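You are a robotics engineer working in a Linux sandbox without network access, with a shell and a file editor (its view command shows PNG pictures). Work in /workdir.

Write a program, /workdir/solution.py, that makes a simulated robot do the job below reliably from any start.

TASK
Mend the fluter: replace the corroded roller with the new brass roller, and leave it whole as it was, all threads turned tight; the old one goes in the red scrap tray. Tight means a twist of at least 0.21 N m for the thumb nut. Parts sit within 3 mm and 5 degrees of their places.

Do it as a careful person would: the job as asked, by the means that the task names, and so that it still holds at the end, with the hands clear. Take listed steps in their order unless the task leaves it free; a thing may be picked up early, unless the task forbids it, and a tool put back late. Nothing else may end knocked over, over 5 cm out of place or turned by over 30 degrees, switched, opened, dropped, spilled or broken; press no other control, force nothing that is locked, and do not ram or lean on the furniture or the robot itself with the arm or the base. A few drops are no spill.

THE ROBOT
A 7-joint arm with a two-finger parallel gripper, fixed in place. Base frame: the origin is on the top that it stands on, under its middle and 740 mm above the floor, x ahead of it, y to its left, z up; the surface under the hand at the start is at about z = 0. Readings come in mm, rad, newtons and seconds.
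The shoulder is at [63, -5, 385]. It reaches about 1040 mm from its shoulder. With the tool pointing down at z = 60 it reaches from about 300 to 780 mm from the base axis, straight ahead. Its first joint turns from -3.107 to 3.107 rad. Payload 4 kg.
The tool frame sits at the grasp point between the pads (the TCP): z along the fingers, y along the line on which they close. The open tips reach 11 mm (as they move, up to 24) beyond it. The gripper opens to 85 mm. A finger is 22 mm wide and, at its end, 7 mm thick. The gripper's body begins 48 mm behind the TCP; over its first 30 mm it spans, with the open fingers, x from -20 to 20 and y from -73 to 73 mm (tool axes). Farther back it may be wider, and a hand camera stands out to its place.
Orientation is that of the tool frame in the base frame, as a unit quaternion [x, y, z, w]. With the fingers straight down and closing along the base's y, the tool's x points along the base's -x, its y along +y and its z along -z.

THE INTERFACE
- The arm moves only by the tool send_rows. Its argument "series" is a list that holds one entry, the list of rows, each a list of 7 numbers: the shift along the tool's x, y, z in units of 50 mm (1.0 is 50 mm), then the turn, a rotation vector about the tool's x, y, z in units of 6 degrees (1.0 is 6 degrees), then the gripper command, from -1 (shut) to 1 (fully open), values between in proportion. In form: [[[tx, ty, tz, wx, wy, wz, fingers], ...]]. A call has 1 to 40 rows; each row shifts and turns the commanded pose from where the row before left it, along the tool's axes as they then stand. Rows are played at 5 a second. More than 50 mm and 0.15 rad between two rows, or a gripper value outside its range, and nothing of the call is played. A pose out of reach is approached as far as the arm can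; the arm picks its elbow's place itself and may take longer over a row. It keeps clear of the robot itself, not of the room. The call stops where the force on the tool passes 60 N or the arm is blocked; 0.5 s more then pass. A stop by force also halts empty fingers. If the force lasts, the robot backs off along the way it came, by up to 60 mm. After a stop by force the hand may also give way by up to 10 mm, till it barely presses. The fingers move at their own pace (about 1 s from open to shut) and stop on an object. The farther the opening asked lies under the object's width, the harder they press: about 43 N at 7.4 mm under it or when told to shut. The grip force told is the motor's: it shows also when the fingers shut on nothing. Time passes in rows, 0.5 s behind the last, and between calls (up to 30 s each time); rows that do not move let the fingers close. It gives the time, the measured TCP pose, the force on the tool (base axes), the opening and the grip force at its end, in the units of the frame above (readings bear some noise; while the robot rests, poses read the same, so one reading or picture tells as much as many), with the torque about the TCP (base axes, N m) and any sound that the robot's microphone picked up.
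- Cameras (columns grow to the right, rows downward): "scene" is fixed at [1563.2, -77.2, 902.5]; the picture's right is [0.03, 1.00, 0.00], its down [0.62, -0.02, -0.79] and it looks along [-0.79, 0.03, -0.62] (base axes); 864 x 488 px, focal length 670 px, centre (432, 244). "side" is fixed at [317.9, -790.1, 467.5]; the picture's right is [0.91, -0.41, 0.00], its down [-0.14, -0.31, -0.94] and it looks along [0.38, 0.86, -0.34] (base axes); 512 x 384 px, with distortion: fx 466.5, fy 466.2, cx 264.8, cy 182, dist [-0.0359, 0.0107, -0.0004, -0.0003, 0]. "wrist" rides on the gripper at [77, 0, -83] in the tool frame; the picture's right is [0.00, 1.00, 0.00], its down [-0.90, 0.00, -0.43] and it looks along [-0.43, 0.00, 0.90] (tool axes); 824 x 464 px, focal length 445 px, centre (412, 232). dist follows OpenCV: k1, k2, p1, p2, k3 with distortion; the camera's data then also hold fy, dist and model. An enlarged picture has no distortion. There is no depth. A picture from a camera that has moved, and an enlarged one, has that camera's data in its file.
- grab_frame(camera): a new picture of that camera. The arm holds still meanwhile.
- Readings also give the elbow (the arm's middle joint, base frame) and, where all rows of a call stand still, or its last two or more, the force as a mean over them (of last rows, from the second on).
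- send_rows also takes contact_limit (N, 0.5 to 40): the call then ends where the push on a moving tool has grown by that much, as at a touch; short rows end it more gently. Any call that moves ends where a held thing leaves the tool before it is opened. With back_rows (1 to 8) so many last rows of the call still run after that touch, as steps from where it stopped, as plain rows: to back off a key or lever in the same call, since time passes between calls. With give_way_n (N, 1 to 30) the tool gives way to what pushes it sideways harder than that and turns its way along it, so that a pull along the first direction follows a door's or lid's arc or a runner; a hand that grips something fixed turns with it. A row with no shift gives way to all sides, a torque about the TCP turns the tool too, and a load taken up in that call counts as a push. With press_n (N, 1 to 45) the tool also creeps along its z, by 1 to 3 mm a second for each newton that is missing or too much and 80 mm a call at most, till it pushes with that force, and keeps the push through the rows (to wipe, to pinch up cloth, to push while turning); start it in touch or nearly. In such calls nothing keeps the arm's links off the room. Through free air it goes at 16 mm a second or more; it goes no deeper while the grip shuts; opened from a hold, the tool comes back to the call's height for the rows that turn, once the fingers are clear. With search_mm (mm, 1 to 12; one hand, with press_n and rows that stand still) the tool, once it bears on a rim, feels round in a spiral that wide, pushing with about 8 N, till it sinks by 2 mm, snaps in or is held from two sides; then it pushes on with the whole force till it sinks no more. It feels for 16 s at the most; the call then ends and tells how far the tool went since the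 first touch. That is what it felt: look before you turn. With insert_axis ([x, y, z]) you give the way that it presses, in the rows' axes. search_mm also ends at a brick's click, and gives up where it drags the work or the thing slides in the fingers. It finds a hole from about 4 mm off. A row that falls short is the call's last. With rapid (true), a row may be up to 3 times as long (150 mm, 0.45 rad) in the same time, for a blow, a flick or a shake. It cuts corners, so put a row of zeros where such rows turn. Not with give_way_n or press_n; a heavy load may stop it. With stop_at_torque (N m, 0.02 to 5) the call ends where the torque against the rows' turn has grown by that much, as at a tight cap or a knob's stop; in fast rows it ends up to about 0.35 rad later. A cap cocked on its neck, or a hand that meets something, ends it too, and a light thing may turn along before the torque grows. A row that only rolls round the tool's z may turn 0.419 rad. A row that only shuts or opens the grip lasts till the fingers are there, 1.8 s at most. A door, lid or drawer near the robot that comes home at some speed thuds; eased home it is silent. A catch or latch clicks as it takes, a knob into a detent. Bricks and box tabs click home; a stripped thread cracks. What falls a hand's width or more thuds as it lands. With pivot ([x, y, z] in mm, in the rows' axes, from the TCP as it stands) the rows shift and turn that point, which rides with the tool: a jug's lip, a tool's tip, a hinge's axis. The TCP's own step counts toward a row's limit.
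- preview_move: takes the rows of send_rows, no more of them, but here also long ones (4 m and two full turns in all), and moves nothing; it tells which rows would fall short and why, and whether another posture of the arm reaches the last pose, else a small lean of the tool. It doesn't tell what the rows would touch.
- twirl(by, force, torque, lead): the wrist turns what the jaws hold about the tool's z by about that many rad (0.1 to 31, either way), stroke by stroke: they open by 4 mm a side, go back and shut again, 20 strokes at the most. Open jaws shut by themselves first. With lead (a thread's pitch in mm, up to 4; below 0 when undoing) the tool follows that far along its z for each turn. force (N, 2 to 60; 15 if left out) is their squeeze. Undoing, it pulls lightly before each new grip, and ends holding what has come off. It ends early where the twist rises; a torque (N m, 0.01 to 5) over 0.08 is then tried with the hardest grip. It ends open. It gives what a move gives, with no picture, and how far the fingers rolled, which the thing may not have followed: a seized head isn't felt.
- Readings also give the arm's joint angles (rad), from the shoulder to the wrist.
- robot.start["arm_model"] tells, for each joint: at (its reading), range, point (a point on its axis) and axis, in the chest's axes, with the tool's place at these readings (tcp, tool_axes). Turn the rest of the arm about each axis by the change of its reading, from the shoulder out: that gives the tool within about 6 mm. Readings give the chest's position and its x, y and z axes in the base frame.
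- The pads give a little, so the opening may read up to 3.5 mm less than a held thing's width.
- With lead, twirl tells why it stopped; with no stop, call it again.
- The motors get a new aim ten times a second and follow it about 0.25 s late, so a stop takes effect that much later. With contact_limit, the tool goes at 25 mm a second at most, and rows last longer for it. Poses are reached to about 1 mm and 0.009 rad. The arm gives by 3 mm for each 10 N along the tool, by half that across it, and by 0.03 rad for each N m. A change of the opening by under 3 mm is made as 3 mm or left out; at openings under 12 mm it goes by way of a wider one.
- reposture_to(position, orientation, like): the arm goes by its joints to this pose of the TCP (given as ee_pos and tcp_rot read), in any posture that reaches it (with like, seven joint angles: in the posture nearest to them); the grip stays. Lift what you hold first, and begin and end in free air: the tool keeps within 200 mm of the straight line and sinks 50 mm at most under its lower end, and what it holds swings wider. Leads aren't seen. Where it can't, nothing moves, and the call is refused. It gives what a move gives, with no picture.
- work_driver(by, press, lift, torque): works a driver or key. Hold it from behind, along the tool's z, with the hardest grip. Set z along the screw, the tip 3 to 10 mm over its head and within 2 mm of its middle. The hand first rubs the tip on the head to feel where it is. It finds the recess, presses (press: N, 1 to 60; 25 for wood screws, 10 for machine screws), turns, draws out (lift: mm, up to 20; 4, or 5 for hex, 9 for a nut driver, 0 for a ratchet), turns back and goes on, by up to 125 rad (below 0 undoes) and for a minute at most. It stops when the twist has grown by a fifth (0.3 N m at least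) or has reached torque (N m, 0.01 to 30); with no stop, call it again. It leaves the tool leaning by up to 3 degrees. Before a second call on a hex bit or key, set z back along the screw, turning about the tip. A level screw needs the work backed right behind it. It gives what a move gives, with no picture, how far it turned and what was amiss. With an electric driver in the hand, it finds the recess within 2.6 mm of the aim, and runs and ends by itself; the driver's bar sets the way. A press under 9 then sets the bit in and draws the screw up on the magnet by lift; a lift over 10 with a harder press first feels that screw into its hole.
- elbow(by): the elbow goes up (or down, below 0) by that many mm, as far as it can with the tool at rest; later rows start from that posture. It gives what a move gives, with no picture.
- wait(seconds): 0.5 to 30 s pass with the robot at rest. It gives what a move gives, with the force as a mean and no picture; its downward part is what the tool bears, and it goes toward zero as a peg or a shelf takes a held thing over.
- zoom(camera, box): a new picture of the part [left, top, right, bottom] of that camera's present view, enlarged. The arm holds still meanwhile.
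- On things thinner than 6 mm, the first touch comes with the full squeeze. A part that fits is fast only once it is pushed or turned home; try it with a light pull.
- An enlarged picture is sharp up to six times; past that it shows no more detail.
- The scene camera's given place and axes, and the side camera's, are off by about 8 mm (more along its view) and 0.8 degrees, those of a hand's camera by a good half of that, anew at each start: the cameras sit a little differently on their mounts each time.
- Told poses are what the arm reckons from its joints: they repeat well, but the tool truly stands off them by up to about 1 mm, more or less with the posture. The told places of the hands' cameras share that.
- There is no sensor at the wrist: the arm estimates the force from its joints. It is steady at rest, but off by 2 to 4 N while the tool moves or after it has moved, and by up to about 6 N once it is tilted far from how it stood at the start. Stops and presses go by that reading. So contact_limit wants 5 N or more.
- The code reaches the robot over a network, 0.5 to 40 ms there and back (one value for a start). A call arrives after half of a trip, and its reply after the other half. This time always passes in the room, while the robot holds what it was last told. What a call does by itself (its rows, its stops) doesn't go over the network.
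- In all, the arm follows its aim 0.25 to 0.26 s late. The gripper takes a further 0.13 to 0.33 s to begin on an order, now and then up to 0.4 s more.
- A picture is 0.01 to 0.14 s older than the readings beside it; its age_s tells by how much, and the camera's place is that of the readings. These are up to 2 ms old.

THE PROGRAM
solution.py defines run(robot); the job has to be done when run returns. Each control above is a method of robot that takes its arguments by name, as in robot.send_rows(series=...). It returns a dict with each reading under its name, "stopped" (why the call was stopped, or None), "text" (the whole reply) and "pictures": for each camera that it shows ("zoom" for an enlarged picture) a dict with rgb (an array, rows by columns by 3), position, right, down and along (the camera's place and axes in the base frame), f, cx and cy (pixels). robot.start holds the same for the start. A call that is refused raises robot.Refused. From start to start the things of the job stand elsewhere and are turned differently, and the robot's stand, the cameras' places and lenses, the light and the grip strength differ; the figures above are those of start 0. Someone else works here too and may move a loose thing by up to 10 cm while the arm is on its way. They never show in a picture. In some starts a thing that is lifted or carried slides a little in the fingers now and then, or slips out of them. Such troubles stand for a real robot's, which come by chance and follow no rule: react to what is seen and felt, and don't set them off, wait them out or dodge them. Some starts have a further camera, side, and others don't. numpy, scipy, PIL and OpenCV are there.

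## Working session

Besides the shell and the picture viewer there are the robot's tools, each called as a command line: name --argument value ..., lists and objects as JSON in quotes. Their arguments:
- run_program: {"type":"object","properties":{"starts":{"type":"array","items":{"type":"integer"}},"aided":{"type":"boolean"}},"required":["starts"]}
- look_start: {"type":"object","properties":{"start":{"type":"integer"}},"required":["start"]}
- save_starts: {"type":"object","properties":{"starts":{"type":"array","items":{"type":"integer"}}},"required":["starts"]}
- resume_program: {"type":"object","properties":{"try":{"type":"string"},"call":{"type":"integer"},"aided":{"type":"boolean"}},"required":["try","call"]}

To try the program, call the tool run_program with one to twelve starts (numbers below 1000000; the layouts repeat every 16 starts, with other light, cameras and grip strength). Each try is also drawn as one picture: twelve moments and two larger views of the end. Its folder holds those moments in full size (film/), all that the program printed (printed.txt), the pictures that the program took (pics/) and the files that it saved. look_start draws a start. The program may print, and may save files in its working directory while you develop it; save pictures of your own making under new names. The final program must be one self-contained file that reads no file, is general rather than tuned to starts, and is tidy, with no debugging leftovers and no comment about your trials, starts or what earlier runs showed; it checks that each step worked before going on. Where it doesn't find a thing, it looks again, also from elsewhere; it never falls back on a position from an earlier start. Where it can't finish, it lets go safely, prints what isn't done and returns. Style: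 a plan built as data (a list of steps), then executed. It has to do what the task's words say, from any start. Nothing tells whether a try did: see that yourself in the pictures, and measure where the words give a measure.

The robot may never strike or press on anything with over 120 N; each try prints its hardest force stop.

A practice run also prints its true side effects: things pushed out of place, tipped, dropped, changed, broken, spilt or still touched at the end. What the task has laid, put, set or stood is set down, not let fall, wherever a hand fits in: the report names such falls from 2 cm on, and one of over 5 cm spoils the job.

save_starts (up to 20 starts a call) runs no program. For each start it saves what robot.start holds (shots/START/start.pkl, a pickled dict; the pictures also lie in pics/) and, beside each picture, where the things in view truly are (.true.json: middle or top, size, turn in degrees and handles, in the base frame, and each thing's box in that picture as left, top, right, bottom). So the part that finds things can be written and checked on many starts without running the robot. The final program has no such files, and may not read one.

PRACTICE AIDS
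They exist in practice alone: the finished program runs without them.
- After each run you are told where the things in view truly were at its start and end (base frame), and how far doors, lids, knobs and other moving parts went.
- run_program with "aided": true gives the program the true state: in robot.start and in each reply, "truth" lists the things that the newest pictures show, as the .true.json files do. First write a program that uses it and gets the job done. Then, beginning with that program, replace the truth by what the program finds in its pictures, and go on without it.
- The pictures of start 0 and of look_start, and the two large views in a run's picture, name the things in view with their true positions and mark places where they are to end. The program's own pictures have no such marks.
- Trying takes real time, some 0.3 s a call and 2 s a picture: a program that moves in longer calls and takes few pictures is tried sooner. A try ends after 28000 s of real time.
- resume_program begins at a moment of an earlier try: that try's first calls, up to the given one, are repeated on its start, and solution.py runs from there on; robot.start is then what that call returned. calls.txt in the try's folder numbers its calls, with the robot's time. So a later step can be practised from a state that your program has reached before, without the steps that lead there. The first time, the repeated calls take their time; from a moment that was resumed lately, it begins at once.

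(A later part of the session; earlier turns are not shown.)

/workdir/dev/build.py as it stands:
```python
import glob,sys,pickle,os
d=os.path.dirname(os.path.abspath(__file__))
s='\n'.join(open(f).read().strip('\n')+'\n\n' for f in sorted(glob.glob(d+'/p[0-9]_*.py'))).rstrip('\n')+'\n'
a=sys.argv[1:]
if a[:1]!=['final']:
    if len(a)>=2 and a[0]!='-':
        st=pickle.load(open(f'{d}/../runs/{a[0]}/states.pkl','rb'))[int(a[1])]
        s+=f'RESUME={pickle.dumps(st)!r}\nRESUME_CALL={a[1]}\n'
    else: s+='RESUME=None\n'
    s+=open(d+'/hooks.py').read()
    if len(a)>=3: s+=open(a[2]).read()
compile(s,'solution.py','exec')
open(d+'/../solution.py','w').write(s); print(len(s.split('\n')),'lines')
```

```bash
cd /workdir/dev; wc -l p*.py hooks.py build.py x_drop.py bench.py; cat p0_head.py p1_arm.py
```

```text
   97 p0_head.py
  224 p1_arm.py
  252 p2_shapes.py
  303 p3_fit.py
  386 p4_bench.py
  380 p5_job.py
   97 hooks.py
   13 build.py
   28 x_drop.py
   42 bench.py
 1822 total
"""Mend the fluter: swap its corroded roller for the new brass one and put it together again."""

import copy
from collections import namedtuple
from contextlib import suppress
from functools import lru_cache
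from itertools import product

import cv2
import numpy as np
from scipy.spatial.transform import Rotation

# ----------------------------------------------------------------------------------------------
# Poses (4 x 4 matrices, mm and rad)
# ----------------------------------------------------------------------------------------------


def pose(x=0.0, y=0.0, z=0.0, turn=(0.0, 0.0, 0.0)):
    matrix = np.eye(4)
    matrix[:3, :3] = Rotation.from_rotvec(turn).as_matrix()
    matrix[:3, 3] = x, y, z
    return matrix


def flat(x, y, z, yaw=0.0):
    return pose(x, y, z, (0.0, 0.0, yaw))


def inverse(matrix):
    return np.linalg.inv(matrix)


def carry(matrix, points):
    return np.asarray(points, float) @ matrix[:3, :3].T + matrix[:3, 3]


def turn_of(matrix):
    return Rotation.from_matrix(matrix[:3, :3]).as_rotvec()


def yaw_of(matrix):
    return np.arctan2(matrix[1, 0], matrix[0, 0])


def raised(matrix, by):
    return pose(z=by) @ matrix


def pitched(angle):
    return pose(turn=(0.0, angle, 0.0))


def tilt_of(matrix):
    return np.arccos(np.clip(matrix[2, 2], -1, 1))


def nudged(matrix, change):
    return matrix @ pose(*change[:3], change[3:])


def change_from(start, end):
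    step = inverse(start) @ end
    return np.concatenate([step[:3, 3], turn_of(step)])


def wrap(angle):
    return (angle + np.pi) % (2 * np.pi) - np.pi


def length(vectors):
    return np.linalg.norm(vectors, axis=-1)


def grid(x=0, y=0, z=0, roll=0, pitch=0, yaw=0):
    """Poses for all combinations of the values given for the shifts and turns."""
    values = np.stack(np.meshgrid(x, y, z, roll, pitch, yaw, indexing="ij"), axis=-1).reshape(-1, 6).astype(float)
    poses = np.tile(np.eye(4), (len(values), 1, 1))
    poses[:, :3, :3], poses[:, :3, 3] = Rotation.from_euler("xyz", values[:, 3:]).as_matrix(), values[:, :3]
    return poses


def span(reach, step):
    count = int(round(reach / step))
    return step * np.arange(-count, count + 1)


FINGERS_DOWN = pose(turn=(np.pi, 0.0, 0.0))


def hand_at(x, y, z, yaw):
    """The tool pointing down, with its camera standing out in the direction yaw."""
    return flat(x, y, z, yaw) @ FINGERS_DOWN


class Trouble(Exception):
    """A step did not have the effect that it should have had."""


# ----------------------------------------------------------------------------------------------
# The arm
# ----------------------------------------------------------------------------------------------

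FULL_OPENING = 85.0
ROWS_PER_CALL = 40
UPPER_ARM, FOREARM, WRIST_BEHIND_TOOL = 420.8, 314.4, 309.5
SHORTEST_STRETCH, LONGEST_STRETCH = 275.0, 730.0
WIDEST_WRIST_TURN = 2.7
TRAVEL_HEIGHT, OVERHEAD = 165.0, 380.0


def tip_reach(opening):
    """How far the finger tips stand beyond the TCP."""
    return np.interp(opening, [0, 26, 30, 44, 54, 70, 85], [23.8, 23.6, 23.3, 21.6, 19.8, 15.8, 10.6])


class Arm:
    """Moves the tool to absolute poses. Rows are relative, so the commanded pose is tracked here."""

    def __init__(self, robot):
        self.robot = robot
        self.reading = robot.start
        self.opening = min(self.width, FULL_OPENING)
        self.aim = self.pose
        self.doubt, self.failed_poses = 0.3, []
        self.shoulder = np.add(robot.start["chest position"], (robot.start["arm_model"]["point"][0][0], 0, 0))

    @property
    def pose(self):
        matrix = np.eye(4)
        matrix[:3, :3] = Rotation.from_quat(self.reading["tcp_rot"]).as_matrix()
        matrix[:3, 3] = self.reading["ee_pos"]
        return matrix

    @property
    def width(self):
        return self.reading["width"]

    @property
    def force(self):
        return np.array(self.reading.get("mean force") or self.reading["ft_force"], float)

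    def adopt(self, reading):
        """Takes over a reading after which the commanded pose is not known."""
        self.reading = reading
        self.aim = self.pose
        self.doubt = 1.0

    def bearing(self, matrix):
        x, y, _ = matrix[:3, 3] - self.shoulder
        return np.arctan2(y, x)

    def stretch(self, matrix):
        """The way from the shoulder to the wrist with the tool at that pose."""
        return carry(matrix, (0, 0, -WRIST_BEHIND_TOOL)) - self.shoulder

    def within_reach(self, matrix):
        """The pose, drawn in level toward the shoulder where it is too far; high poses keep some reserve."""
        x, y, z = self.stretch(matrix)
        longest = LONGEST_STRETCH - np.interp(matrix[2, 3], (110, 260), (0, 25))
        share = max(0.0, 1 - np.sqrt(max(longest ** 2 - z ** 2, 0.0)) / np.hypot(x, y))
        return pose(-share * x, -share * y) @ matrix

    def wrist_turn(self, matrix=None):
        """The tool's yaw from the arm's own plane, which is about the angle of the last joint."""
        if matrix is not None:
            return wrap(yaw_of(matrix) - self.bearing(matrix))
        joint = self.reading["joint angles"][6]
        return joint + wrap(self.wrist_turn(self.aim) - joint)

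    def unwrung(self, matrix):
        """The pose, turned about the tool's axis as far as the last joint needs."""
        turn = self.wrist_turn(matrix)
        return matrix @ flat(0, 0, 0, turn - np.clip(turn, -WIDEST_WRIST_TURN, WIDEST_WRIST_TURN))

    def wrist_joints(self, matrix):
        """The last three joints' angles with the tool at that pose and the elbow up."""
        way, tool = self.stretch(matrix), matrix[:3, 2]
        far, outward = length(way), way[:2] / length(way[:2])
        slope = np.arcsin(way[2] / far) \
            + np.arccos(min((UPPER_ARM ** 2 + far ** 2 - FOREARM ** 2) / (2 * UPPER_ARM * far), 1.0))
        forearm = way - UPPER_ARM * np.append(np.cos(slope) * outward, np.sin(slope))
        left = np.array([-outward[1], outward[0], 0])
        hinge = np.cross(forearm, tool) + left
        side = np.sign(hinge @ left)
        return (np.arccos(np.clip(side * hinge @ left / length(hinge), -1, 1)),
                side * np.arctan2(length(hinge), forearm @ tool),
                np.arctan2(side * hinge @ matrix[:3, 0], side * np.cross(tool, hinge) @ matrix[:3, 0]))

    def strain(self, matrix):
        """What speaks against that pose from the arm's side: the reach, the wrist's angles, and having failed near it."""
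        swivel, bend, wrung = np.abs(self.wrist_joints(matrix))
        way, lean = self.stretch(matrix), length(matrix[:2, 2])
        failures = sum(length(failed[:2, 3] - matrix[:2, 3]) < 45 and np.sum(failed[:3, :3] * matrix[:3, :3]) > 2.9
                       for failed in self.failed_poses)
        return max(length(way) - LONGEST_STRETCH + 6 + 60 * lean, 0) + 0.3 * max(SHORTEST_STRETCH - length(way[:2]), 0) \
            + 10 * lean * max(swivel - 1.0, 0) + 100 * max(bend - 1.9 + 0.2 * lean, 0) \
            + 20 * max(wrung - WIDEST_WRIST_TURN, 0) + 0.3 * wrung + 8 * failures

    def fail(self, goal, reason):
        self.failed_poses.append(goal)
        raise Trouble(reason)

    def row(self, start, end):
        step = inverse(start) @ end
        fingers = np.clip(2 * self.opening / FULL_OPENING - 1, -1, 1)
        return [float(v) for v in (*step[:3, 3] / 50, *np.degrees(turn_of(step)) / 6, fingers)]

    def play(self, poses, free=True, **options):
        """Goes through the poses. Returns whether it got to the last one without being stopped."""
        for first in range(0, len(poses), ROWS_PER_CALL):
            path = [self.aim] + poses[first:first + ROWS_PER_CALL]
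            rows = [self.row(a, b) for a, b in zip(path, path[1:])]
            self.reading = self.robot.send_rows(series=[rows], **options)
            got = self.pose
            miss = got[:3, 3] - path[-1][:3, 3]
            twist = turn_of(got @ inverse(path[-1]))
            if self.reading["stopped"] or "out of reach" in self.reading["text"] \
                    or length(miss) > 6 or length(twist) > 0.05:
                self.stopped_on(path)
                if "left the tool" in (self.reading["stopped"] or ""):
                    raise Trouble("the part slipped out of the fingers")
                return False
            self.aim = path[-1].copy()
            if free:
                gain = self.doubt / (self.doubt + (0.15 if "contact_limit" in options else 0.6))
                self.aim[:3, 3] += gain * miss
                self.aim[:3, :3] = Rotation.from_rotvec(0.7 * gain * twist).as_matrix() @ self.aim[:3, :3]
                self.doubt = (1 - gain) * self.doubt + 0.01
        return True

    def stopped_on(self, path):
        """After a touch the commanded pose lies on the rows' line; after other stops it is unknown."""
        got = self.pose
        way = path[-1][:3, 3] - path[0][:3, 3]
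        straight = length(way) > 0.5 and length(turn_of(inverse(path[0]) @ path[-1])) < 0.02
        if straight and "on the row's line" in (self.reading["stopped"] or ""):
            way /= length(way)
            self.aim = path[0].copy()
            self.aim[:3, 3] += way * (way @ (got[:3, 3] - path[0][:3, 3]))
        else:
            self.adopt(self.reading)

    def line(self, goal, step=45.0, turn_step=0.14):
        """Poses along the straight line to the goal; the wrist turns the way that its joint allows."""
        start = self.aim
        yaw_by = self.wrist_turn(goal) - self.wrist_turn() + wrap(self.bearing(goal) - self.bearing(start))
        if abs(wrap(yaw_by)) < 0.3:
            yaw_by = wrap(yaw_by)
        lean = turn_of(inverse(flat(0, 0, 0, yaw_by) @ start) @ goal)
        way = goal[:3, 3] - start[:3, 3]
        count = int(max(1, np.ceil(length(way) / step), np.ceil((abs(yaw_by) + length(lean)) / turn_step)))
        poses = []
        for share in np.arange(1, count + 1) / count:
            between = flat(0, 0, 0, share * yaw_by) @ start @ pose(turn=share * lean)
            between[:3, 3] = start[:3, 3] + share * way
            poses.append(between)
        return poses

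    def move(self, goal, step=45.0, free=True):
        for _ in range(2):
            if self.play(self.line(goal, step), free):
                return
            if self.reading["stopped"]:
                self.fail(goal, "the arm was stopped (%s)" % self.reading["stopped"])
        if length(self.pose[:3, 3] - goal[:3, 3]) > 8:
            self.fail(goal, "the arm does not get to where it should")

    def feel(self, goal, step=1.5, limit=7.0, free=False):
        """Goes slowly to the goal. Returns whether it touched something on the way."""
        return not self.play(self.line(goal, step), free, contact_limit=limit)

    def travel(self, goal, height=TRAVEL_HEIGHT):
        """Up to the height, across, and down to the goal."""
        if goal[2, 2] > -0.5:
            raise Trouble("the hand would have to lean too far")
        goal = self.within_reach(goal)
        height = max(height, goal[2, 3])
        if length(goal[:2, 3] - self.aim[:2, 3]) > 12 or length(turn_of(inverse(self.aim) @ goal)) > 0.15:
            self.rise(height)
            self.untwist()
            self.move(self.within_reach(raised(goal, height - goal[2, 3])))
        if length(change_from(self.aim, goal) * (1, 1, 1, 100, 100, 100)) > 1:
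            self.descend(goal)

    def descend(self, goal):
        """Goes down among the things, where it expects to touch none."""
        if goal[2, 3] >= TRAVEL_HEIGHT:
            self.move(goal, 25.0)
        elif self.feel(goal, 5.0, 14.0, free=True) and length(self.pose[:3, 3] - goal[:3, 3]) > 6:
            self.fail(goal, "the hand met something on its way down")

    def rise(self, height, step=25.0):
        if self.aim[2, 3] < height - 1:
            self.move(self.within_reach(raised(self.aim, height - self.aim[2, 3])), step)

    def untwist(self):
        """Where the elbow has swung aside or the wrist has flipped, takes up the plain posture high over the work."""
        _, _, swing, _, swivel, bend, _ = self.reading["joint angles"]
        if abs(swing) < 1.25 and abs(swivel) < 1.5 and bend > 0:
            return
        self.play(self.line(self.within_reach(raised(self.aim, OVERHEAD - self.aim[2, 3])), 25.0))
        bearing = self.bearing(self.aim)
        plain = flat(*self.shoulder[:2], 0, bearing) @ hand_at(500, 0, OVERHEAD, 0)
        with suppress(self.robot.Refused):
            self.adopt(self.robot.reposture_to(position=plain[:3, 3].tolist(), like=[bearing, 0.5, 0, 1.3, 0, 1.3, 0],
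                                               orientation=Rotation.from_matrix(plain[:3, :3]).as_quat().tolist()))

    def grip(self, opening):
        self.opening = opening
        self.play([self.aim] * 2, free=False)

    def rest(self):
        self.play([self.aim], free=False)

    def roll(self, by, sink=0.0, pace=0.4, **options):
        """Turns the tool about its own axis, clockwise seen from above."""
        count = int(np.ceil(abs(by) / pace))
        start = self.aim
        return self.play([start @ pose(z=sink * k / count, turn=(0, 0, by * k / count))
                          for k in range(1, count + 1)], free=False, **options)
```

```bash
cd /workdir/dev; cat p2_shapes.py p3_fit.py
```

```text
# ----------------------------------------------------------------------------------------------
# Shapes of the things. Board axes: x along the fluter toward its knob, z up from the table top.
# ----------------------------------------------------------------------------------------------


class Solid:
    """A box, or a cylinder about the given axis, whose ribs may stand out in its outline.

    A hole shows only its upper rim and hides nothing.
    """

    def __init__(self, centre, size, axis=None, edges=True, hole=False, ribs=0.0):
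        self.centre = np.array(centre, float)
        self.half = np.array(size, float) / 2
        self.axis, self.edges, self.hole, self.ribs = axis, edges, hole, ribs

    def outline(self, eye, spacing):
        """Points on the edges that face the eye, and the edges' directions there."""
        eye = eye - self.centre
        parts = self.box_edges(eye, spacing) if self.axis is None else self.cylinder_edges(eye, spacing)
        parts = list(parts) or [(np.zeros((0, 3)), np.zeros((0, 3)))]
        return np.vstack([p for p, _ in parts]) + self.centre, np.vstack([d for _, d in parts])

    def straight(self, through, axis, spacing):
        count = max(1, int(2 * self.half[axis] / spacing))
        direction = np.eye(3)[axis]
        along = (np.arange(count) + 1.0) / (count + 1) * 2 - 1
        return through + np.outer(along * self.half[axis], direction), np.tile(direction, (count, 1))

    def box_edges(self, eye, spacing):
        for axis in range(3):
            a, b = (axis + 1) % 3, (axis + 2) % 3
            for side_a, side_b in ((1, 1), (1, -1), (-1, 1), (-1, -1)):
                if side_a * eye[a] > self.half[a] or side_b * eye[b] > self.half[b]:
                    through = np.zeros(3)
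                    through[a], through[b] = side_a * self.half[a], side_b * self.half[b]
                    yield self.straight(through, axis, spacing)

    def cylinder_edges(self, eye, spacing):
        axis, a, b = np.roll(np.eye(3), -self.axis, axis=0)
        radius, half = self.half @ a, self.half @ axis
        angles = np.linspace(0, 2 * np.pi, max(12, int(2 * np.pi * radius / spacing)), endpoint=False)
        outward = np.outer(np.cos(angles), a) + np.outer(np.sin(angles), b)
        for side in (1, -1):
            shown = (side * (eye @ axis) > half) | ((outward @ eye > radius) & (not self.hole))
            yield (radius * outward + side * half * axis)[shown], np.cross(axis, outward)[shown]
        distance, radius = np.hypot(eye @ a, eye @ b), radius + self.ribs
        if distance > radius and not self.hole:
            for side in (1, -1):
                angle = np.arctan2(eye @ b, eye @ a) + side * np.arccos(radius / distance)
                yield self.straight(radius * (np.cos(angle) * a + np.sin(angle) * b), self.axis, spacing)

    def entry(self, starts, ends, margin=0.0):
        """The share of each segment at which it enters the solid, grown by the margin; 1 where it does not."""
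        starts, ways = np.broadcast_to(starts - self.centre, ends.shape), ends - starts + 1e-9
        half = np.maximum(self.half + margin, 0.01)
        near, far = (-half - starts) / ways, (half - starts) / ways
        enter, leave = np.minimum(near, far).max(axis=1), np.maximum(near, far).min(axis=1)
        if self.axis is not None:
            across = [k for k in range(3) if k != self.axis]
            s, w = starts[:, across], ways[:, across]
            a, b, c = (w * w).sum(1), (s * w).sum(1), (s * s).sum(1) - half[across[0]] ** 2
            root = np.sqrt(np.maximum(b * b - a * c, 0))
            enter, leave = np.maximum(enter, (-b - root) / a), np.minimum(leave, (-b + root) / a)
        enter = np.maximum(enter, 0)
        return np.where(enter < np.minimum(leave, 1), enter, 1.0)


class Line:
    """A single straight edge that hides nothing."""

    edges = hole = True

    def __init__(self, start, end):
        self.start, self.way = np.array(start, float), np.subtract(end, start, dtype=float)

    def outline(self, eye, spacing):
        count = max(1, int(length(self.way) / spacing))
        shares = (np.arange(count) + 0.5) / count
        return self.start + np.outer(shares, self.way), np.tile(self.way / length(self.way), (count, 1))


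def block(x, y, bottom, top, size_x, size_y, **more):
    return Solid((x, y, (bottom + top) / 2), (size_x, size_y, top - bottom), **more)


def disc(x, y, bottom, top, diameter, **more):
    return block(x, y, bottom, top, diameter, diameter, axis=2, **more)


def shaft(left, right, diameter, **more):
    return Solid(((left + right) / 2, 0, 0), (right - left, diameter, diameter), axis=0, **more)


class Body:
    """A rigid thing. Its pose is in the base frame, or in the tool's frame while it is held."""

    def __init__(self, name, solids, held=False):
        self.name, self.solids, self.held = name, solids, held
        self.pose = np.eye(4)

    def outline(self, eye, spacing):
        parts = [s.outline(eye, spacing) for s in self.solids if s.edges]
        return np.vstack([p for p, _ in parts]), np.vstack([d for _, d in parts])

    def skin(self):
        """Points all over the body."""
        return np.vstack([self.outline(1e4 * eye, 4.0)[0] for eye in grid((-1, 1), (-1, 0, 1), (-1, 0, 1))[:, :3, 3]])

    def crosses(self, starts, ends, margin):
        hit = np.zeros(len(ends), bool)
        for solid in self.solids:
            if not solid.hole:
                hit |= solid.entry(starts, ends, margin) < 1
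        return hit

    def contains(self, points, margin):
        points = carry(inverse(self.pose), points)
        return self.crosses(points, points + 0.01, margin)


MAT, MAT_SIZE, MAT_MIDDLE = 9.0, (720.0, 310.0), -15.0
STUDS = ((55.0, -17.0), (-55.0, 17.0))
STUD_TOP = 111.0
CRADLES = {"new": (225.0, -5.0), "left": (-235.0, 95.0), "right": (225.0, 95.0)}
BARS = (-235.0, -5.0)


def board_solids():
    solids = [block(0, MAT_MIDDLE, 0, MAT, *MAT_SIZE)]
    for side in (1, -1):
        solids += [block(side * 83, y, MAT, 16, 24, 8) for y in (55, -55)]
        solids += [block(side * 100, 0, MAT, 16, 8, 24), block(BARS[0] + side * 30, BARS[1], MAT, 25.5, 10, 70)]
        for x, y in CRADLES.values():
            solids.append(block(x + side * 56, y, MAT, 29, 10, 24))
            solids += [block(x + side * 56, y + prong, 29, 39.5, 10, 7) for prong in (8.5, -8.5)]
    return solids


def stud_solids(x=0.0, y=0.0):
    return [disc(x, y, 90, STUD_TOP - 1.2, 8), disc(x, y, STUD_TOP - 1.2, STUD_TOP, 6)]


def frame_solids():
    solids = [block(0, 0, MAT, 21, 190, 100)]
    for x, y in STUDS:
        solids += [block(x, 0, 21, 42, 16, 56, edges=False)] + stud_solids(x, y)
        solids += [block(x, cheek, 21, 90, 16, 23.2) for cheek in (16.3, -16.3)]
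    return solids


def roller_solids(knob=False):
    """Origin in the middle of the fluted part."""
    right = [shaft(45.2, 72.7, 8), shaft(72.7, 86, 39.4, ribs=0.2)] if knob else [shaft(45.2, 67, 8)]
    return [shaft(-45.2, 45.2, 25.6, ribs=1.05), shaft(-67, -45.2, 8)] + right


def yoke_solids():
    """Origin in the middle of the upper face."""
    return [block(0, 0, -9, 0, 144, 54)] + [disc(x, y, -9, 0, 10.2, hole=True) for x, y in STUDS] \
        + [disc(x, 0, -21.5, -9, 7, edges=False) for x, _ in STUDS]


def nut_solids():
    """Origin in the middle of the upper face."""
    return [disc(0, 0, -9, 0, 29.2, ribs=0.3), disc(0, 0, -14, 0, 8.4, hole=True), disc(0, 0, -14, -9, 15)]


def tray_solids():
    """Origin under the middle of the floor; the round corners are left out."""
    solids = [block(0, 0, 0, 4, 172, 78, edges=False)]
    for side in (1, -1):
        solids += [block(0, side * 39, 0, 26, 172, 3, edges=False), block(side * 86, 0, 0, 26, 3, 78, edges=False)]
        for x, y, z in ((87.5, 40.5, 0.5), (89, 41, 25.5)):
            solids += [Line((-82, side * y, z), (82, side * y, z)), Line((side * x, -34, z), (side * x, 34, z))]
    return solids


def hand_solids(opening):
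    """The edges of the pads, and rough hulls of fingers, gripper and camera, in the tool's axes."""
    tip, solids = tip_reach(opening), []
    for side in (1, -1):
        inner, outer = side * (opening / 2 + 0.35), side * (opening / 2 + 7.2)
        solids += [Line((-11, inner, tip - 36), (-11, inner, tip - 6)), Line((-5, inner, tip), (5, inner, tip)),
                   Line((9.7, inner + side, tip - 1.3), (9.7, outer - side, tip - 1.3)),
                   Line((11, outer, tip - 36), (11, outer, tip - 5)),
                   Line((11, inner + 2 * side, tip - 37.5), (11, outer - side, tip - 37.5)),
                   block(0, side * (opening / 2 + 3.5), tip - 38, tip + 0.5, 23, 8.5, edges=False),
                   block(0, side * (opening / 2 + 11), tip - 60, tip - 8, 18, 9, edges=False),
                   block(0, side * (opening / 4 + 35), tip - 75, tip - 38, 40, 50 - opening / 4, edges=False)]
    return solids + [block(0, 0, -120, -46, 44, 146, edges=False)]


@lru_cache
def hand_undersides(opening):
    """Points on the faces of the hand that lead as it comes down, in the tool's axes."""
    profile = np.array([(0, 0, 10), (7, 0, 10), (13, 4, 7), (16, 12, 7), (20, 20, 7), (25, 30, 7), (31, 39, 13),
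                        (49 - opening / 4, 62, 13), (67 - opening / 2, 85, 13)])
    profile = np.vstack([np.linspace(a, b, 3, endpoint=False) for a, b in zip(profile, profile[1:])])
    fingers = [(x, side * (opening / 2 + outward), tip_reach(opening) - back)
               for outward, back, half in profile for x in np.linspace(-half, half, 5) for side in (1, -1)]
    body = [(x, y, z) for x, z in ((-55, -76), (-38, -62), (-20, -48), (0, -48), (20, -48), (42, -67), (64, -86),
                                   (88, -72), (100, -96)) for y in np.linspace(-20, 20, 7)]
    wrist = [(50 * np.cos(angle), 50 * np.sin(angle), z) for angle in np.arange(8) * np.pi / 4 for z in range(-350, -100, 40)]
    return np.array(fingers + body + wrist)


class Relief:
    """The height of the things' tops over each millimetre of the board.

    The leaflet leans back behind the board; its foot is taken to be as near as the free point (base frame) lets it be.
    """

    CORNER, TOP = np.array([520, 320]), 300.0

    def __init__(self, board, bodies, free):
        self.to_grid = pose(*self.CORNER) @ inverse(board)
        x, y = np.indices(2 * self.CORNER) - self.CORNER[:, None, None]
        free_x, free_y, _ = carry(inverse(board), free)
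        foot = np.maximum(155, free_y + 3 - 0.2 * np.abs(x - free_x))
        self.heights = np.clip(2.0 * (y - foot), 0, 285) * (np.abs(x) < 330)
        for body in bodies:
            for solid in body.solids:
                if not solid.hole:
                    self.add(solid, self.to_grid @ body.pose)
        self.heights = cv2.GaussianBlur(self.heights, (0, 0), 1.0)

    def add(self, solid, place):
        middle, half = carry(place, solid.centre)[:2], np.abs(place[:2, :3]) @ solid.half
        low, high = (np.clip(end, 0, 2 * self.CORNER).astype(int) for end in (middle - half, middle + half + 2))
        patch = self.heights[low[0]:high[0], low[1]:high[1]]
        cells = np.indices(patch.shape + (1,)).reshape(3, -1).T + (*low, 0)
        entry = solid.entry(carry(inverse(place), cells + (0, 0, self.TOP)), carry(inverse(place), cells))
        np.maximum(patch, self.TOP * (1 - entry).reshape(patch.shape), out=patch)

    def depths(self, points, place):
        """How far the points, given in the axes of that place, lie under the relief."""
        points = carry(self.to_grid @ place, points)
        cells = np.clip(np.rint(points[:, :2]).astype(int), 0, 2 * self.CORNER - 1)
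        return self.heights[cells[:, 0], cells[:, 1]] - points[:, 2]


def joined(name, bodies):
    """One rigid body from several that stand parallel, with the axes of the first."""
    whole = Body(name, [])
    for body in bodies:
        offset = (inverse(bodies[0].pose) @ body.pose)[:3, 3]
        for solid in copy.deepcopy(body.solids):
            solid.centre += offset
            whole.solids.append(solid)
    return whole

# ----------------------------------------------------------------------------------------------
# Fitting shapes to the edges in pictures
# ----------------------------------------------------------------------------------------------

PIXEL_NOISE = 1.5
FAINTEST_EDGE = 2.5
FEWEST_POINTS = 14


class View:
    """One picture with its camera; for the hand's camera also the tool's pose and the fingers."""

    def __init__(self, picture, mount=None, opening=None):
        rgb = np.ascontiguousarray(picture["rgb"])
        self.f, self.centre = picture["f"], np.array([picture["cx"], picture["cy"]]) - 0.5
        if picture.get("dist") is not None:
            lens = np.array([[self.f, 0, self.centre[0]], [0, picture.get("fy", self.f), self.centre[1]], [0, 0, 1]])
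            rgb = cv2.undistort(rgb, lens, np.array(picture["dist"], float), None,
                                np.array([[self.f, 0, self.centre[0]], [0, self.f, self.centre[1]], [0, 0, 1]]))
        self.image = cv2.GaussianBlur(rgb.astype(np.float32), (0, 0), 0.7)
        self.told = told_camera(picture)
        self.camera, self.tool, self.fingers = self.told, None, None
        self.edge_maps, self.novelty = {}, 1.0
        if mount is not None:
            self.tool = self.told @ inverse(mount)
            self.fingers = Body("fingers", hand_solids(opening), held=True)

    def halved(self):
        """The view at half the size, in which flutes and knurls close to the camera blur into outlines."""
        small = copy.copy(self)
        small.image = cv2.GaussianBlur(cv2.resize(self.image, None, fx=0.5, fy=0.5, interpolation=cv2.INTER_AREA),
                                       (0, 0), 0.6)
        small.f, small.centre, small.edge_maps = self.f / 2, (self.centre + 0.5) / 2 - 0.5, {}
        return small

    def beside(self, bodies):
        """The view with the edges of these bodies faded out of its edge maps."""
        rest = copy.copy(self)
        rest.edge_maps, rest.novelty = {}, np.ones(self.image.shape[:2], np.float32)
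        for body in bodies:
            _, _, pixels, normals = self.outline(body, bodies)
            for pixel, along in zip(pixels, 4 * normals[:, ::-1] * (1, -1)):
                cv2.line(rest.novelty, *np.rint([pixel - along, pixel + along]).astype(int).tolist(), 0.3, 4)
        return rest

    def place_of(self, body):
        return self.tool @ body.pose if body.held else body.pose

    def project(self, points, body_pose=np.eye(4)):
        seen = carry(inverse(self.camera) @ body_pose, points)
        return seen[..., :2] / np.maximum(seen[..., 2:], 1.0) * self.f + self.centre

    def inside(self, pixels, border=3):
        height, width = self.image.shape[:2]
        return ((pixels > border) & (pixels < np.array([width, height]) - 1 - border)).all(axis=-1)

    def colours(self, pixels):
        pixels = pixels.astype(np.float32)
        return cv2.remap(self.image, pixels[..., 0], pixels[..., 1], cv2.INTER_LINEAR,
                         borderMode=cv2.BORDER_REPLICATE)

    def unhidden(self, points, others):
        """Which points (base frame) lie in the picture and behind none of the bodies."""
        shown = self.inside(self.project(points))
        for other in list(others) + [self.fingers] * (self.fingers is not None):
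            to_other = inverse(self.place_of(other))
            shown[shown] = ~other.crosses(carry(to_other, self.camera[:3, 3]), carry(to_other, points[shown]), -0.35)
        return shown

    def outline(self, body, others):
        """The body's visible edge points and directions (its own axes), and their pixels and normals."""
        place = self.place_of(body)
        eye = carry(inverse(place), self.camera[:3, 3])
        points, directions = body.outline(eye, 6.0 * min(length(eye), 400.0) / self.f)
        shown = self.inside(self.project(points, place)) if body is self.fingers else \
            self.unhidden(carry(place, points), [body] + [o for o in others if o is not body])
        points, directions = points[shown], directions[shown]
        pixels = self.project(points, place)
        along = self.project(points + 0.1 * directions, place) - pixels
        clear = length(along) > 0.025 * self.f / length(points - eye)
        along = along[clear] / length(along[clear])[:, None]
        return points[clear], directions[clear], pixels[clear], along[:, ::-1] * (1, -1)

    def edges_near(self, pixels, normals, reach):
        """For each pixel the offset along its normal to the likeliest edge, and that edge's strength."""
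        if len(pixels) == 0:
            return np.zeros(0), np.zeros(0)
        offsets = np.arange(-reach - 1.5, reach + 1.51, 0.5)
        line = pixels[:, None] + offsets[None, :, None] * normals[:, None]
        along = (normals[:, ::-1] * (1, -1))[:, None]
        profile = np.mean([self.colours(line + k * along) for k in (-2, -1, 0, 1, 2)], axis=0)
        slope = length(profile[:, 2:] - profile[:, :-2]) / np.sqrt(3)
        before, here, after = slope[:, :-2], slope[:, 1:-1], slope[:, 2:]
        offsets = offsets[2:-2]
        merit = np.sqrt(np.minimum(here, 30)) * np.exp(-0.5 * (offsets / reach) ** 2)
        merit *= (here >= before) & (here > after) & (here > FAINTEST_EDGE)
        best = np.arange(len(pixels)), merit.argmax(axis=1)
        fine = 0.25 * (after[best] - before[best]) / np.maximum(2 * here[best] - before[best] - after[best], 1e-3)
        return offsets[best[1]] + np.clip(fine, -0.25, 0.25), here[best] * (merit[best] > 0)

    def support(self, body, others):
        """The share of the body's visible edges that the picture shows; a body all but hidden gets none."""
        _, directions, pixels, normals = self.outline(body, others)
        if len(pixels) < FEWEST_POINTS:
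            return 0.0
        offsets, strengths = self.edges_near(pixels, normals, 2.0)
        return float(balanced(directions) @ (np.minimum(strengths / 6, 1) * np.clip(2.2 - np.abs(offsets), 0, 1)))

    def exposure(self, body, others):
        """The share of the body's outline that nothing else hides."""
        eye = carry(inverse(body.pose), self.camera[:3, 3])
        return self.unhidden(carry(body.pose, body.outline(eye, 4.0)[0]), [o for o in others if o is not body]).mean()

    def edge_map(self, slack):
        """For each of eight directions, how clear an edge runs that way within slack pixels."""
        if slack not in self.edge_maps:
            dx, dy = (cv2.Sobel(self.image, cv2.CV_32F, *order, scale=0.25) for order in ((1, 0), (0, 1)))
            xx, yy, xy = (dx * dx).mean(axis=2), (dy * dy).mean(axis=2), (dx * dy).mean(axis=2)
            strength, direction = np.sqrt(xx + yy), 0.5 * np.arctan2(-2 * xy, yy - xx)
            clearness = self.novelty * strength ** 2 / (strength ** 2 + 12.0 ** 2)
            window = cv2.getStructuringElement(cv2.MORPH_ELLIPSE, (2 * slack + 1,) * 2)
            maps = [cv2.dilate(clearness * np.clip(5 * np.cos(2 * (direction - k * np.pi / 8)) - 3.6, 0, 1), window)
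                    for k in range(8)]
            self.edge_maps[slack] = np.pad(maps, ((0, 0), (1, 1), (1, 1)), constant_values=0.3).astype(np.float32)
        return self.edge_maps[slack]

    def likeness(self, points, directions, places, slack):
        """For each place (base frame), how well the picture shows the edge points there."""
        maps, weights, scores = self.edge_map(slack), balanced(directions), []
        for first in range(0, len(places), 4000):
            seen = (inverse(self.camera) @ places[first:first + 4000]).astype(np.float32)
            x, y, z = (seen[:, :3, :3] @ points.T.astype(np.float32) + seen[:, :3, 3:]).transpose(1, 0, 2)
            dx, dy, dz = (seen[:, :3, :3] @ directions.T.astype(np.float32)).transpose(1, 0, 2)
            x, y = x / np.maximum(z, 1), y / np.maximum(z, 1)
            slot = np.rint(np.arctan2(dy - y * dz, dx - x * dz) * (8 / np.pi)).astype(int) % 8
            columns = np.clip(x * self.f + (self.centre[0] + 1.5), 0, maps.shape[2] - 1).astype(int)
            rows = np.clip(y * self.f + (self.centre[1] + 1.5), 0, maps.shape[1] - 1).astype(int)
            scores.append(maps[slot, rows, columns] @ weights)
        return np.concatenate(scores)

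    def slack_for(self, place, step):
        """The pixels that half a step of a search makes at that place."""
        return int(np.clip(round(0.5 * step * self.f / length(place[:3, 3] - self.camera[:3, 3])), 1, 12))


def balanced(directions):
    """Weights that let the edges along a body count as much as those across it."""
    along = np.abs(directions[:, 0]) > 0.7
    weights = 1 / (np.where(along, along.sum(), (~along).sum()) + 4.0)
    return weights / weights.sum()


def told_camera(picture):
    matrix = np.eye(4)
    axes = np.column_stack([picture["right"], picture["down"], picture["along"]])
    matrix[:3, :3] = Rotation.from_matrix(axes).as_matrix()
    matrix[:3, 3] = picture["position"]
    return matrix


def leverage(frame, points, pulls):
    """How the residuals change as the frame moves and turns in its own axes with the points fixed to it."""
    points, pulls = carry(inverse(frame), points), pulls @ frame[:3, :3]
    return np.hstack([pulls, np.cross(points, pulls)])


def fit(views, loose, others, reaches=(6, 4, 2.5, 2), mount_error=None, fingers=False):
    """Moves the loose bodies, given as {body: (expected pose, spread of its six freedoms)}, onto the edges.

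    With mount_error, the hand camera's error on its mount is fitted too, and returned.
    """
    calibrating = mount_error is not None
    slots = {body: slice(6 * k, 6 * k + 6) for k, body in enumerate(loose)}
    spreads = [spread for _, spread in loose.values()]
    slack = {view: np.eye(4) for view in views}
    if calibrating:
        spreads += [[5, 5, 5, 0.01, 0.01, 0.01]] + [[0.3, 0.3, 0.3, 1e-3, 1e-3, 1e-3]] * len(views)
        slots.update({key: slice(6 * k, 6 * k + 6) for k, key in enumerate(["mount", *views], len(loose))})
    stiffness = 1 / np.concatenate(spreads).astype(float) ** 2
    for reach in reaches:
        matches = []
        for view in views:
            for body in list(loose) + [view.fingers] * fingers:
                points, _, pixels, normals = view.outline(body, others)
                offsets, strengths = view.edges_near(pixels, normals, reach)
                weights = np.minimum(strengths / 10, 1)
                matches.append((view, body, points, normals, (pixels * normals).sum(1) + offsets, weights))
        for _ in range(4):
            drift = [change_from(expected, body.pose) for body, (expected, _) in loose.items()]
            if calibrating:
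                drift += [change_from(np.eye(4), m) for m in (mount_error, *slack.values())]
            normal, push = np.diag(stiffness), -stiffness * np.concatenate(drift)
            for view, body, points, normals, targets, weights in matches:
                place = view.place_of(body) if body.held else slack[view] @ body.pose
                points = carry(place, points)
                pixels = view.project(points)
                misses = (pixels * normals).sum(1) - targets
                depths = carry(inverse(view.camera), points)[:, 2:]
                outward = ((pixels - view.centre) * normals).sum(1, keepdims=True)
                pulls = np.hstack([view.f * normals, -outward]) / depths @ view.camera[:3, :3].T
                slopes = np.zeros((len(points), len(stiffness)))
                if body in slots:
                    slopes[:, slots[body]] = leverage(place, points, pulls)
                if calibrating:
                    slopes[:, slots["mount"]] = -leverage(view.camera, points, pulls)
                    slopes[:, slots[view]] = leverage(slack[view], points, pulls) * (not body.held)
                trust = weights / (1 + (misses / (0.35 * reach)) ** 2) ** 2 / PIXEL_NOISE ** 2
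                normal += slopes.T @ (slopes * trust[:, None])
                push -= slopes.T @ (misses * trust)
            change = np.linalg.solve(normal, push)
            for body in loose:
                body.pose = nudged(body.pose, change[slots[body]])
            if calibrating:
                mount_error = nudged(mount_error, change[slots["mount"]])
                for view in views:
                    slack[view] = nudged(slack[view], change[slots[view]])
                    view.camera = view.told @ mount_error
    return mount_error


def peaks(poses, scores, points, apart, count):
    """The best poses, no two of which put the points at nearly the same places."""
    order = np.argsort(-scores)[:3000]
    corners = points[:: max(1, len(points) // 8)]
    places = corners @ poses[order, :3, :3].transpose(0, 2, 1) + poses[order, None, :3, 3]
    found = []
    while len(order) and len(found) < count:
        found.append(poses[order[0]])
        other = length(places - places[0]).max(axis=1) > apart
        order, places = order[other], places[other]
    return found


def locate(view, body, others, reach, spread, step=1.5):
    """Searches round the body's pose, so far in each freedom, and fits it. Returns the support."""
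    start = body.pose
    points, directions, _, _ = view.outline(body, others)
    if len(points) < FEWEST_POINTS:
        return 0.0
    steps = [step] * 3 + [step / max(length(points).max(), 30.0)] * 3
    poses = start @ grid(*[span(*pair) for pair in zip(reach, steps)])
    places = view.tool @ poses if body.held else poses
    scores = view.likeness(points, directions, places, view.slack_for(view.place_of(body), step))
    scores -= 0.002 * length(poses[:, :3, 3] - start[:3, 3])
    results = []
    for candidate in [start] + peaks(poses, scores, points, 1.5 * step, 5):
        body.pose = candidate
        fit([view], {body: (candidate, spread)}, others, (4, 2.5, 2))
        results.append((view.support(body, others), body.pose))
    support, body.pose = max(results, key=lambda result: result[0])
    return support


def sightings(view, body, spots, yaws, step, count, lie=np.eye(4)):
    """The likeliest poses of the body, lying that way at one of the spots and turned by one of the yaws."""
    upward = lie[2, :3]
    points, directions = body.outline(1e4 * upward, 2.0)
    level = np.flatnonzero(np.abs(directions @ upward) < 0.9)
    level = level[::max(1, len(level) // 70)]
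    points, directions = points[level], directions[level]
    spots = spots[view.inside(view.project(spots))]
    if len(spots) == 0:
        return []
    poses = np.tile(grid(yaw=yaws) @ lie, (len(spots), 1, 1))
    poses[:, :3, 3] += np.repeat(spots, len(yaws), axis=0)
    slack = view.slack_for(flat(*np.median(spots, axis=0)), 1.4 * step)
    clutter = view.likeness(points, np.cross(directions, upward), poses, slack)
    return peaks(poses, view.likeness(points, directions, poses, slack) - 0.7 * clutter, points, 4 * step, count)


def triangulate(views, body, sighting, rises, slopes):
    """Of the poses that look like the sighting from the last view, the one that all views show best."""
    eye, ends = views[-1].camera[:3, 3], carry(sighting, [(-45, 0, 0), (45, 0, 0)])
    levels = np.reshape([ends[:, 2] + rise + slope * np.array([-45, 45]) for rise in rises for slope in slopes],
                        (-1, 2, 1))
    ends = eye + (ends - eye) * (levels - eye[2]) / (ends[:, 2:] - eye[2])
    way = ends[:, 1] - ends[:, 0]
    roll = np.full(len(way), np.arctan2(sighting[2, 1], sighting[2, 2]))
    turns = np.column_stack([roll, -np.arcsin(way[:, 2] / length(way)), np.arctan2(way[:, 1], way[:, 0])])
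    poses = np.tile(np.eye(4), (len(way), 1, 1))
    poses[:, :3, :3], poses[:, :3, 3] = Rotation.from_euler("xyz", turns).as_matrix(), ends.mean(axis=1)
    scores = -0.05 * np.abs(turns[:, 1])
    for view in views:
        points, directions = body.outline(carry(inverse(sighting), view.camera[:3, 3]), 4.0)
        scores += view.likeness(points, directions, poses, 2)
    return poses[scores.argmax()]


def best_shifted(views, body, others, starts, count):
    """Shifts each start to where all views show the body best. Returns the best few."""
    shifts, results = grid(span(15, 2.5), span(15, 2.5), span(9, 3)), []
    for body.pose in starts:
        poses = shifts @ body.pose
        outlines = [view.outline(body, others)[:2] for view in views]
        scores = np.sum([view.likeness(*outline, poses, 2) if len(outline[0]) >= FEWEST_POINTS
                         else np.full(len(poses), 0.3) for view, outline in zip(views, outlines)], axis=0)
        results.append((scores.max(), poses[scores.argmax()]))
    return [found for _, found in sorted(results, key=lambda result: -result[0])[:count]]


def spots_round(centre, reach, step):
    return grid(span(reach, step), span(reach, step))[:, :3, 3] + centre
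```

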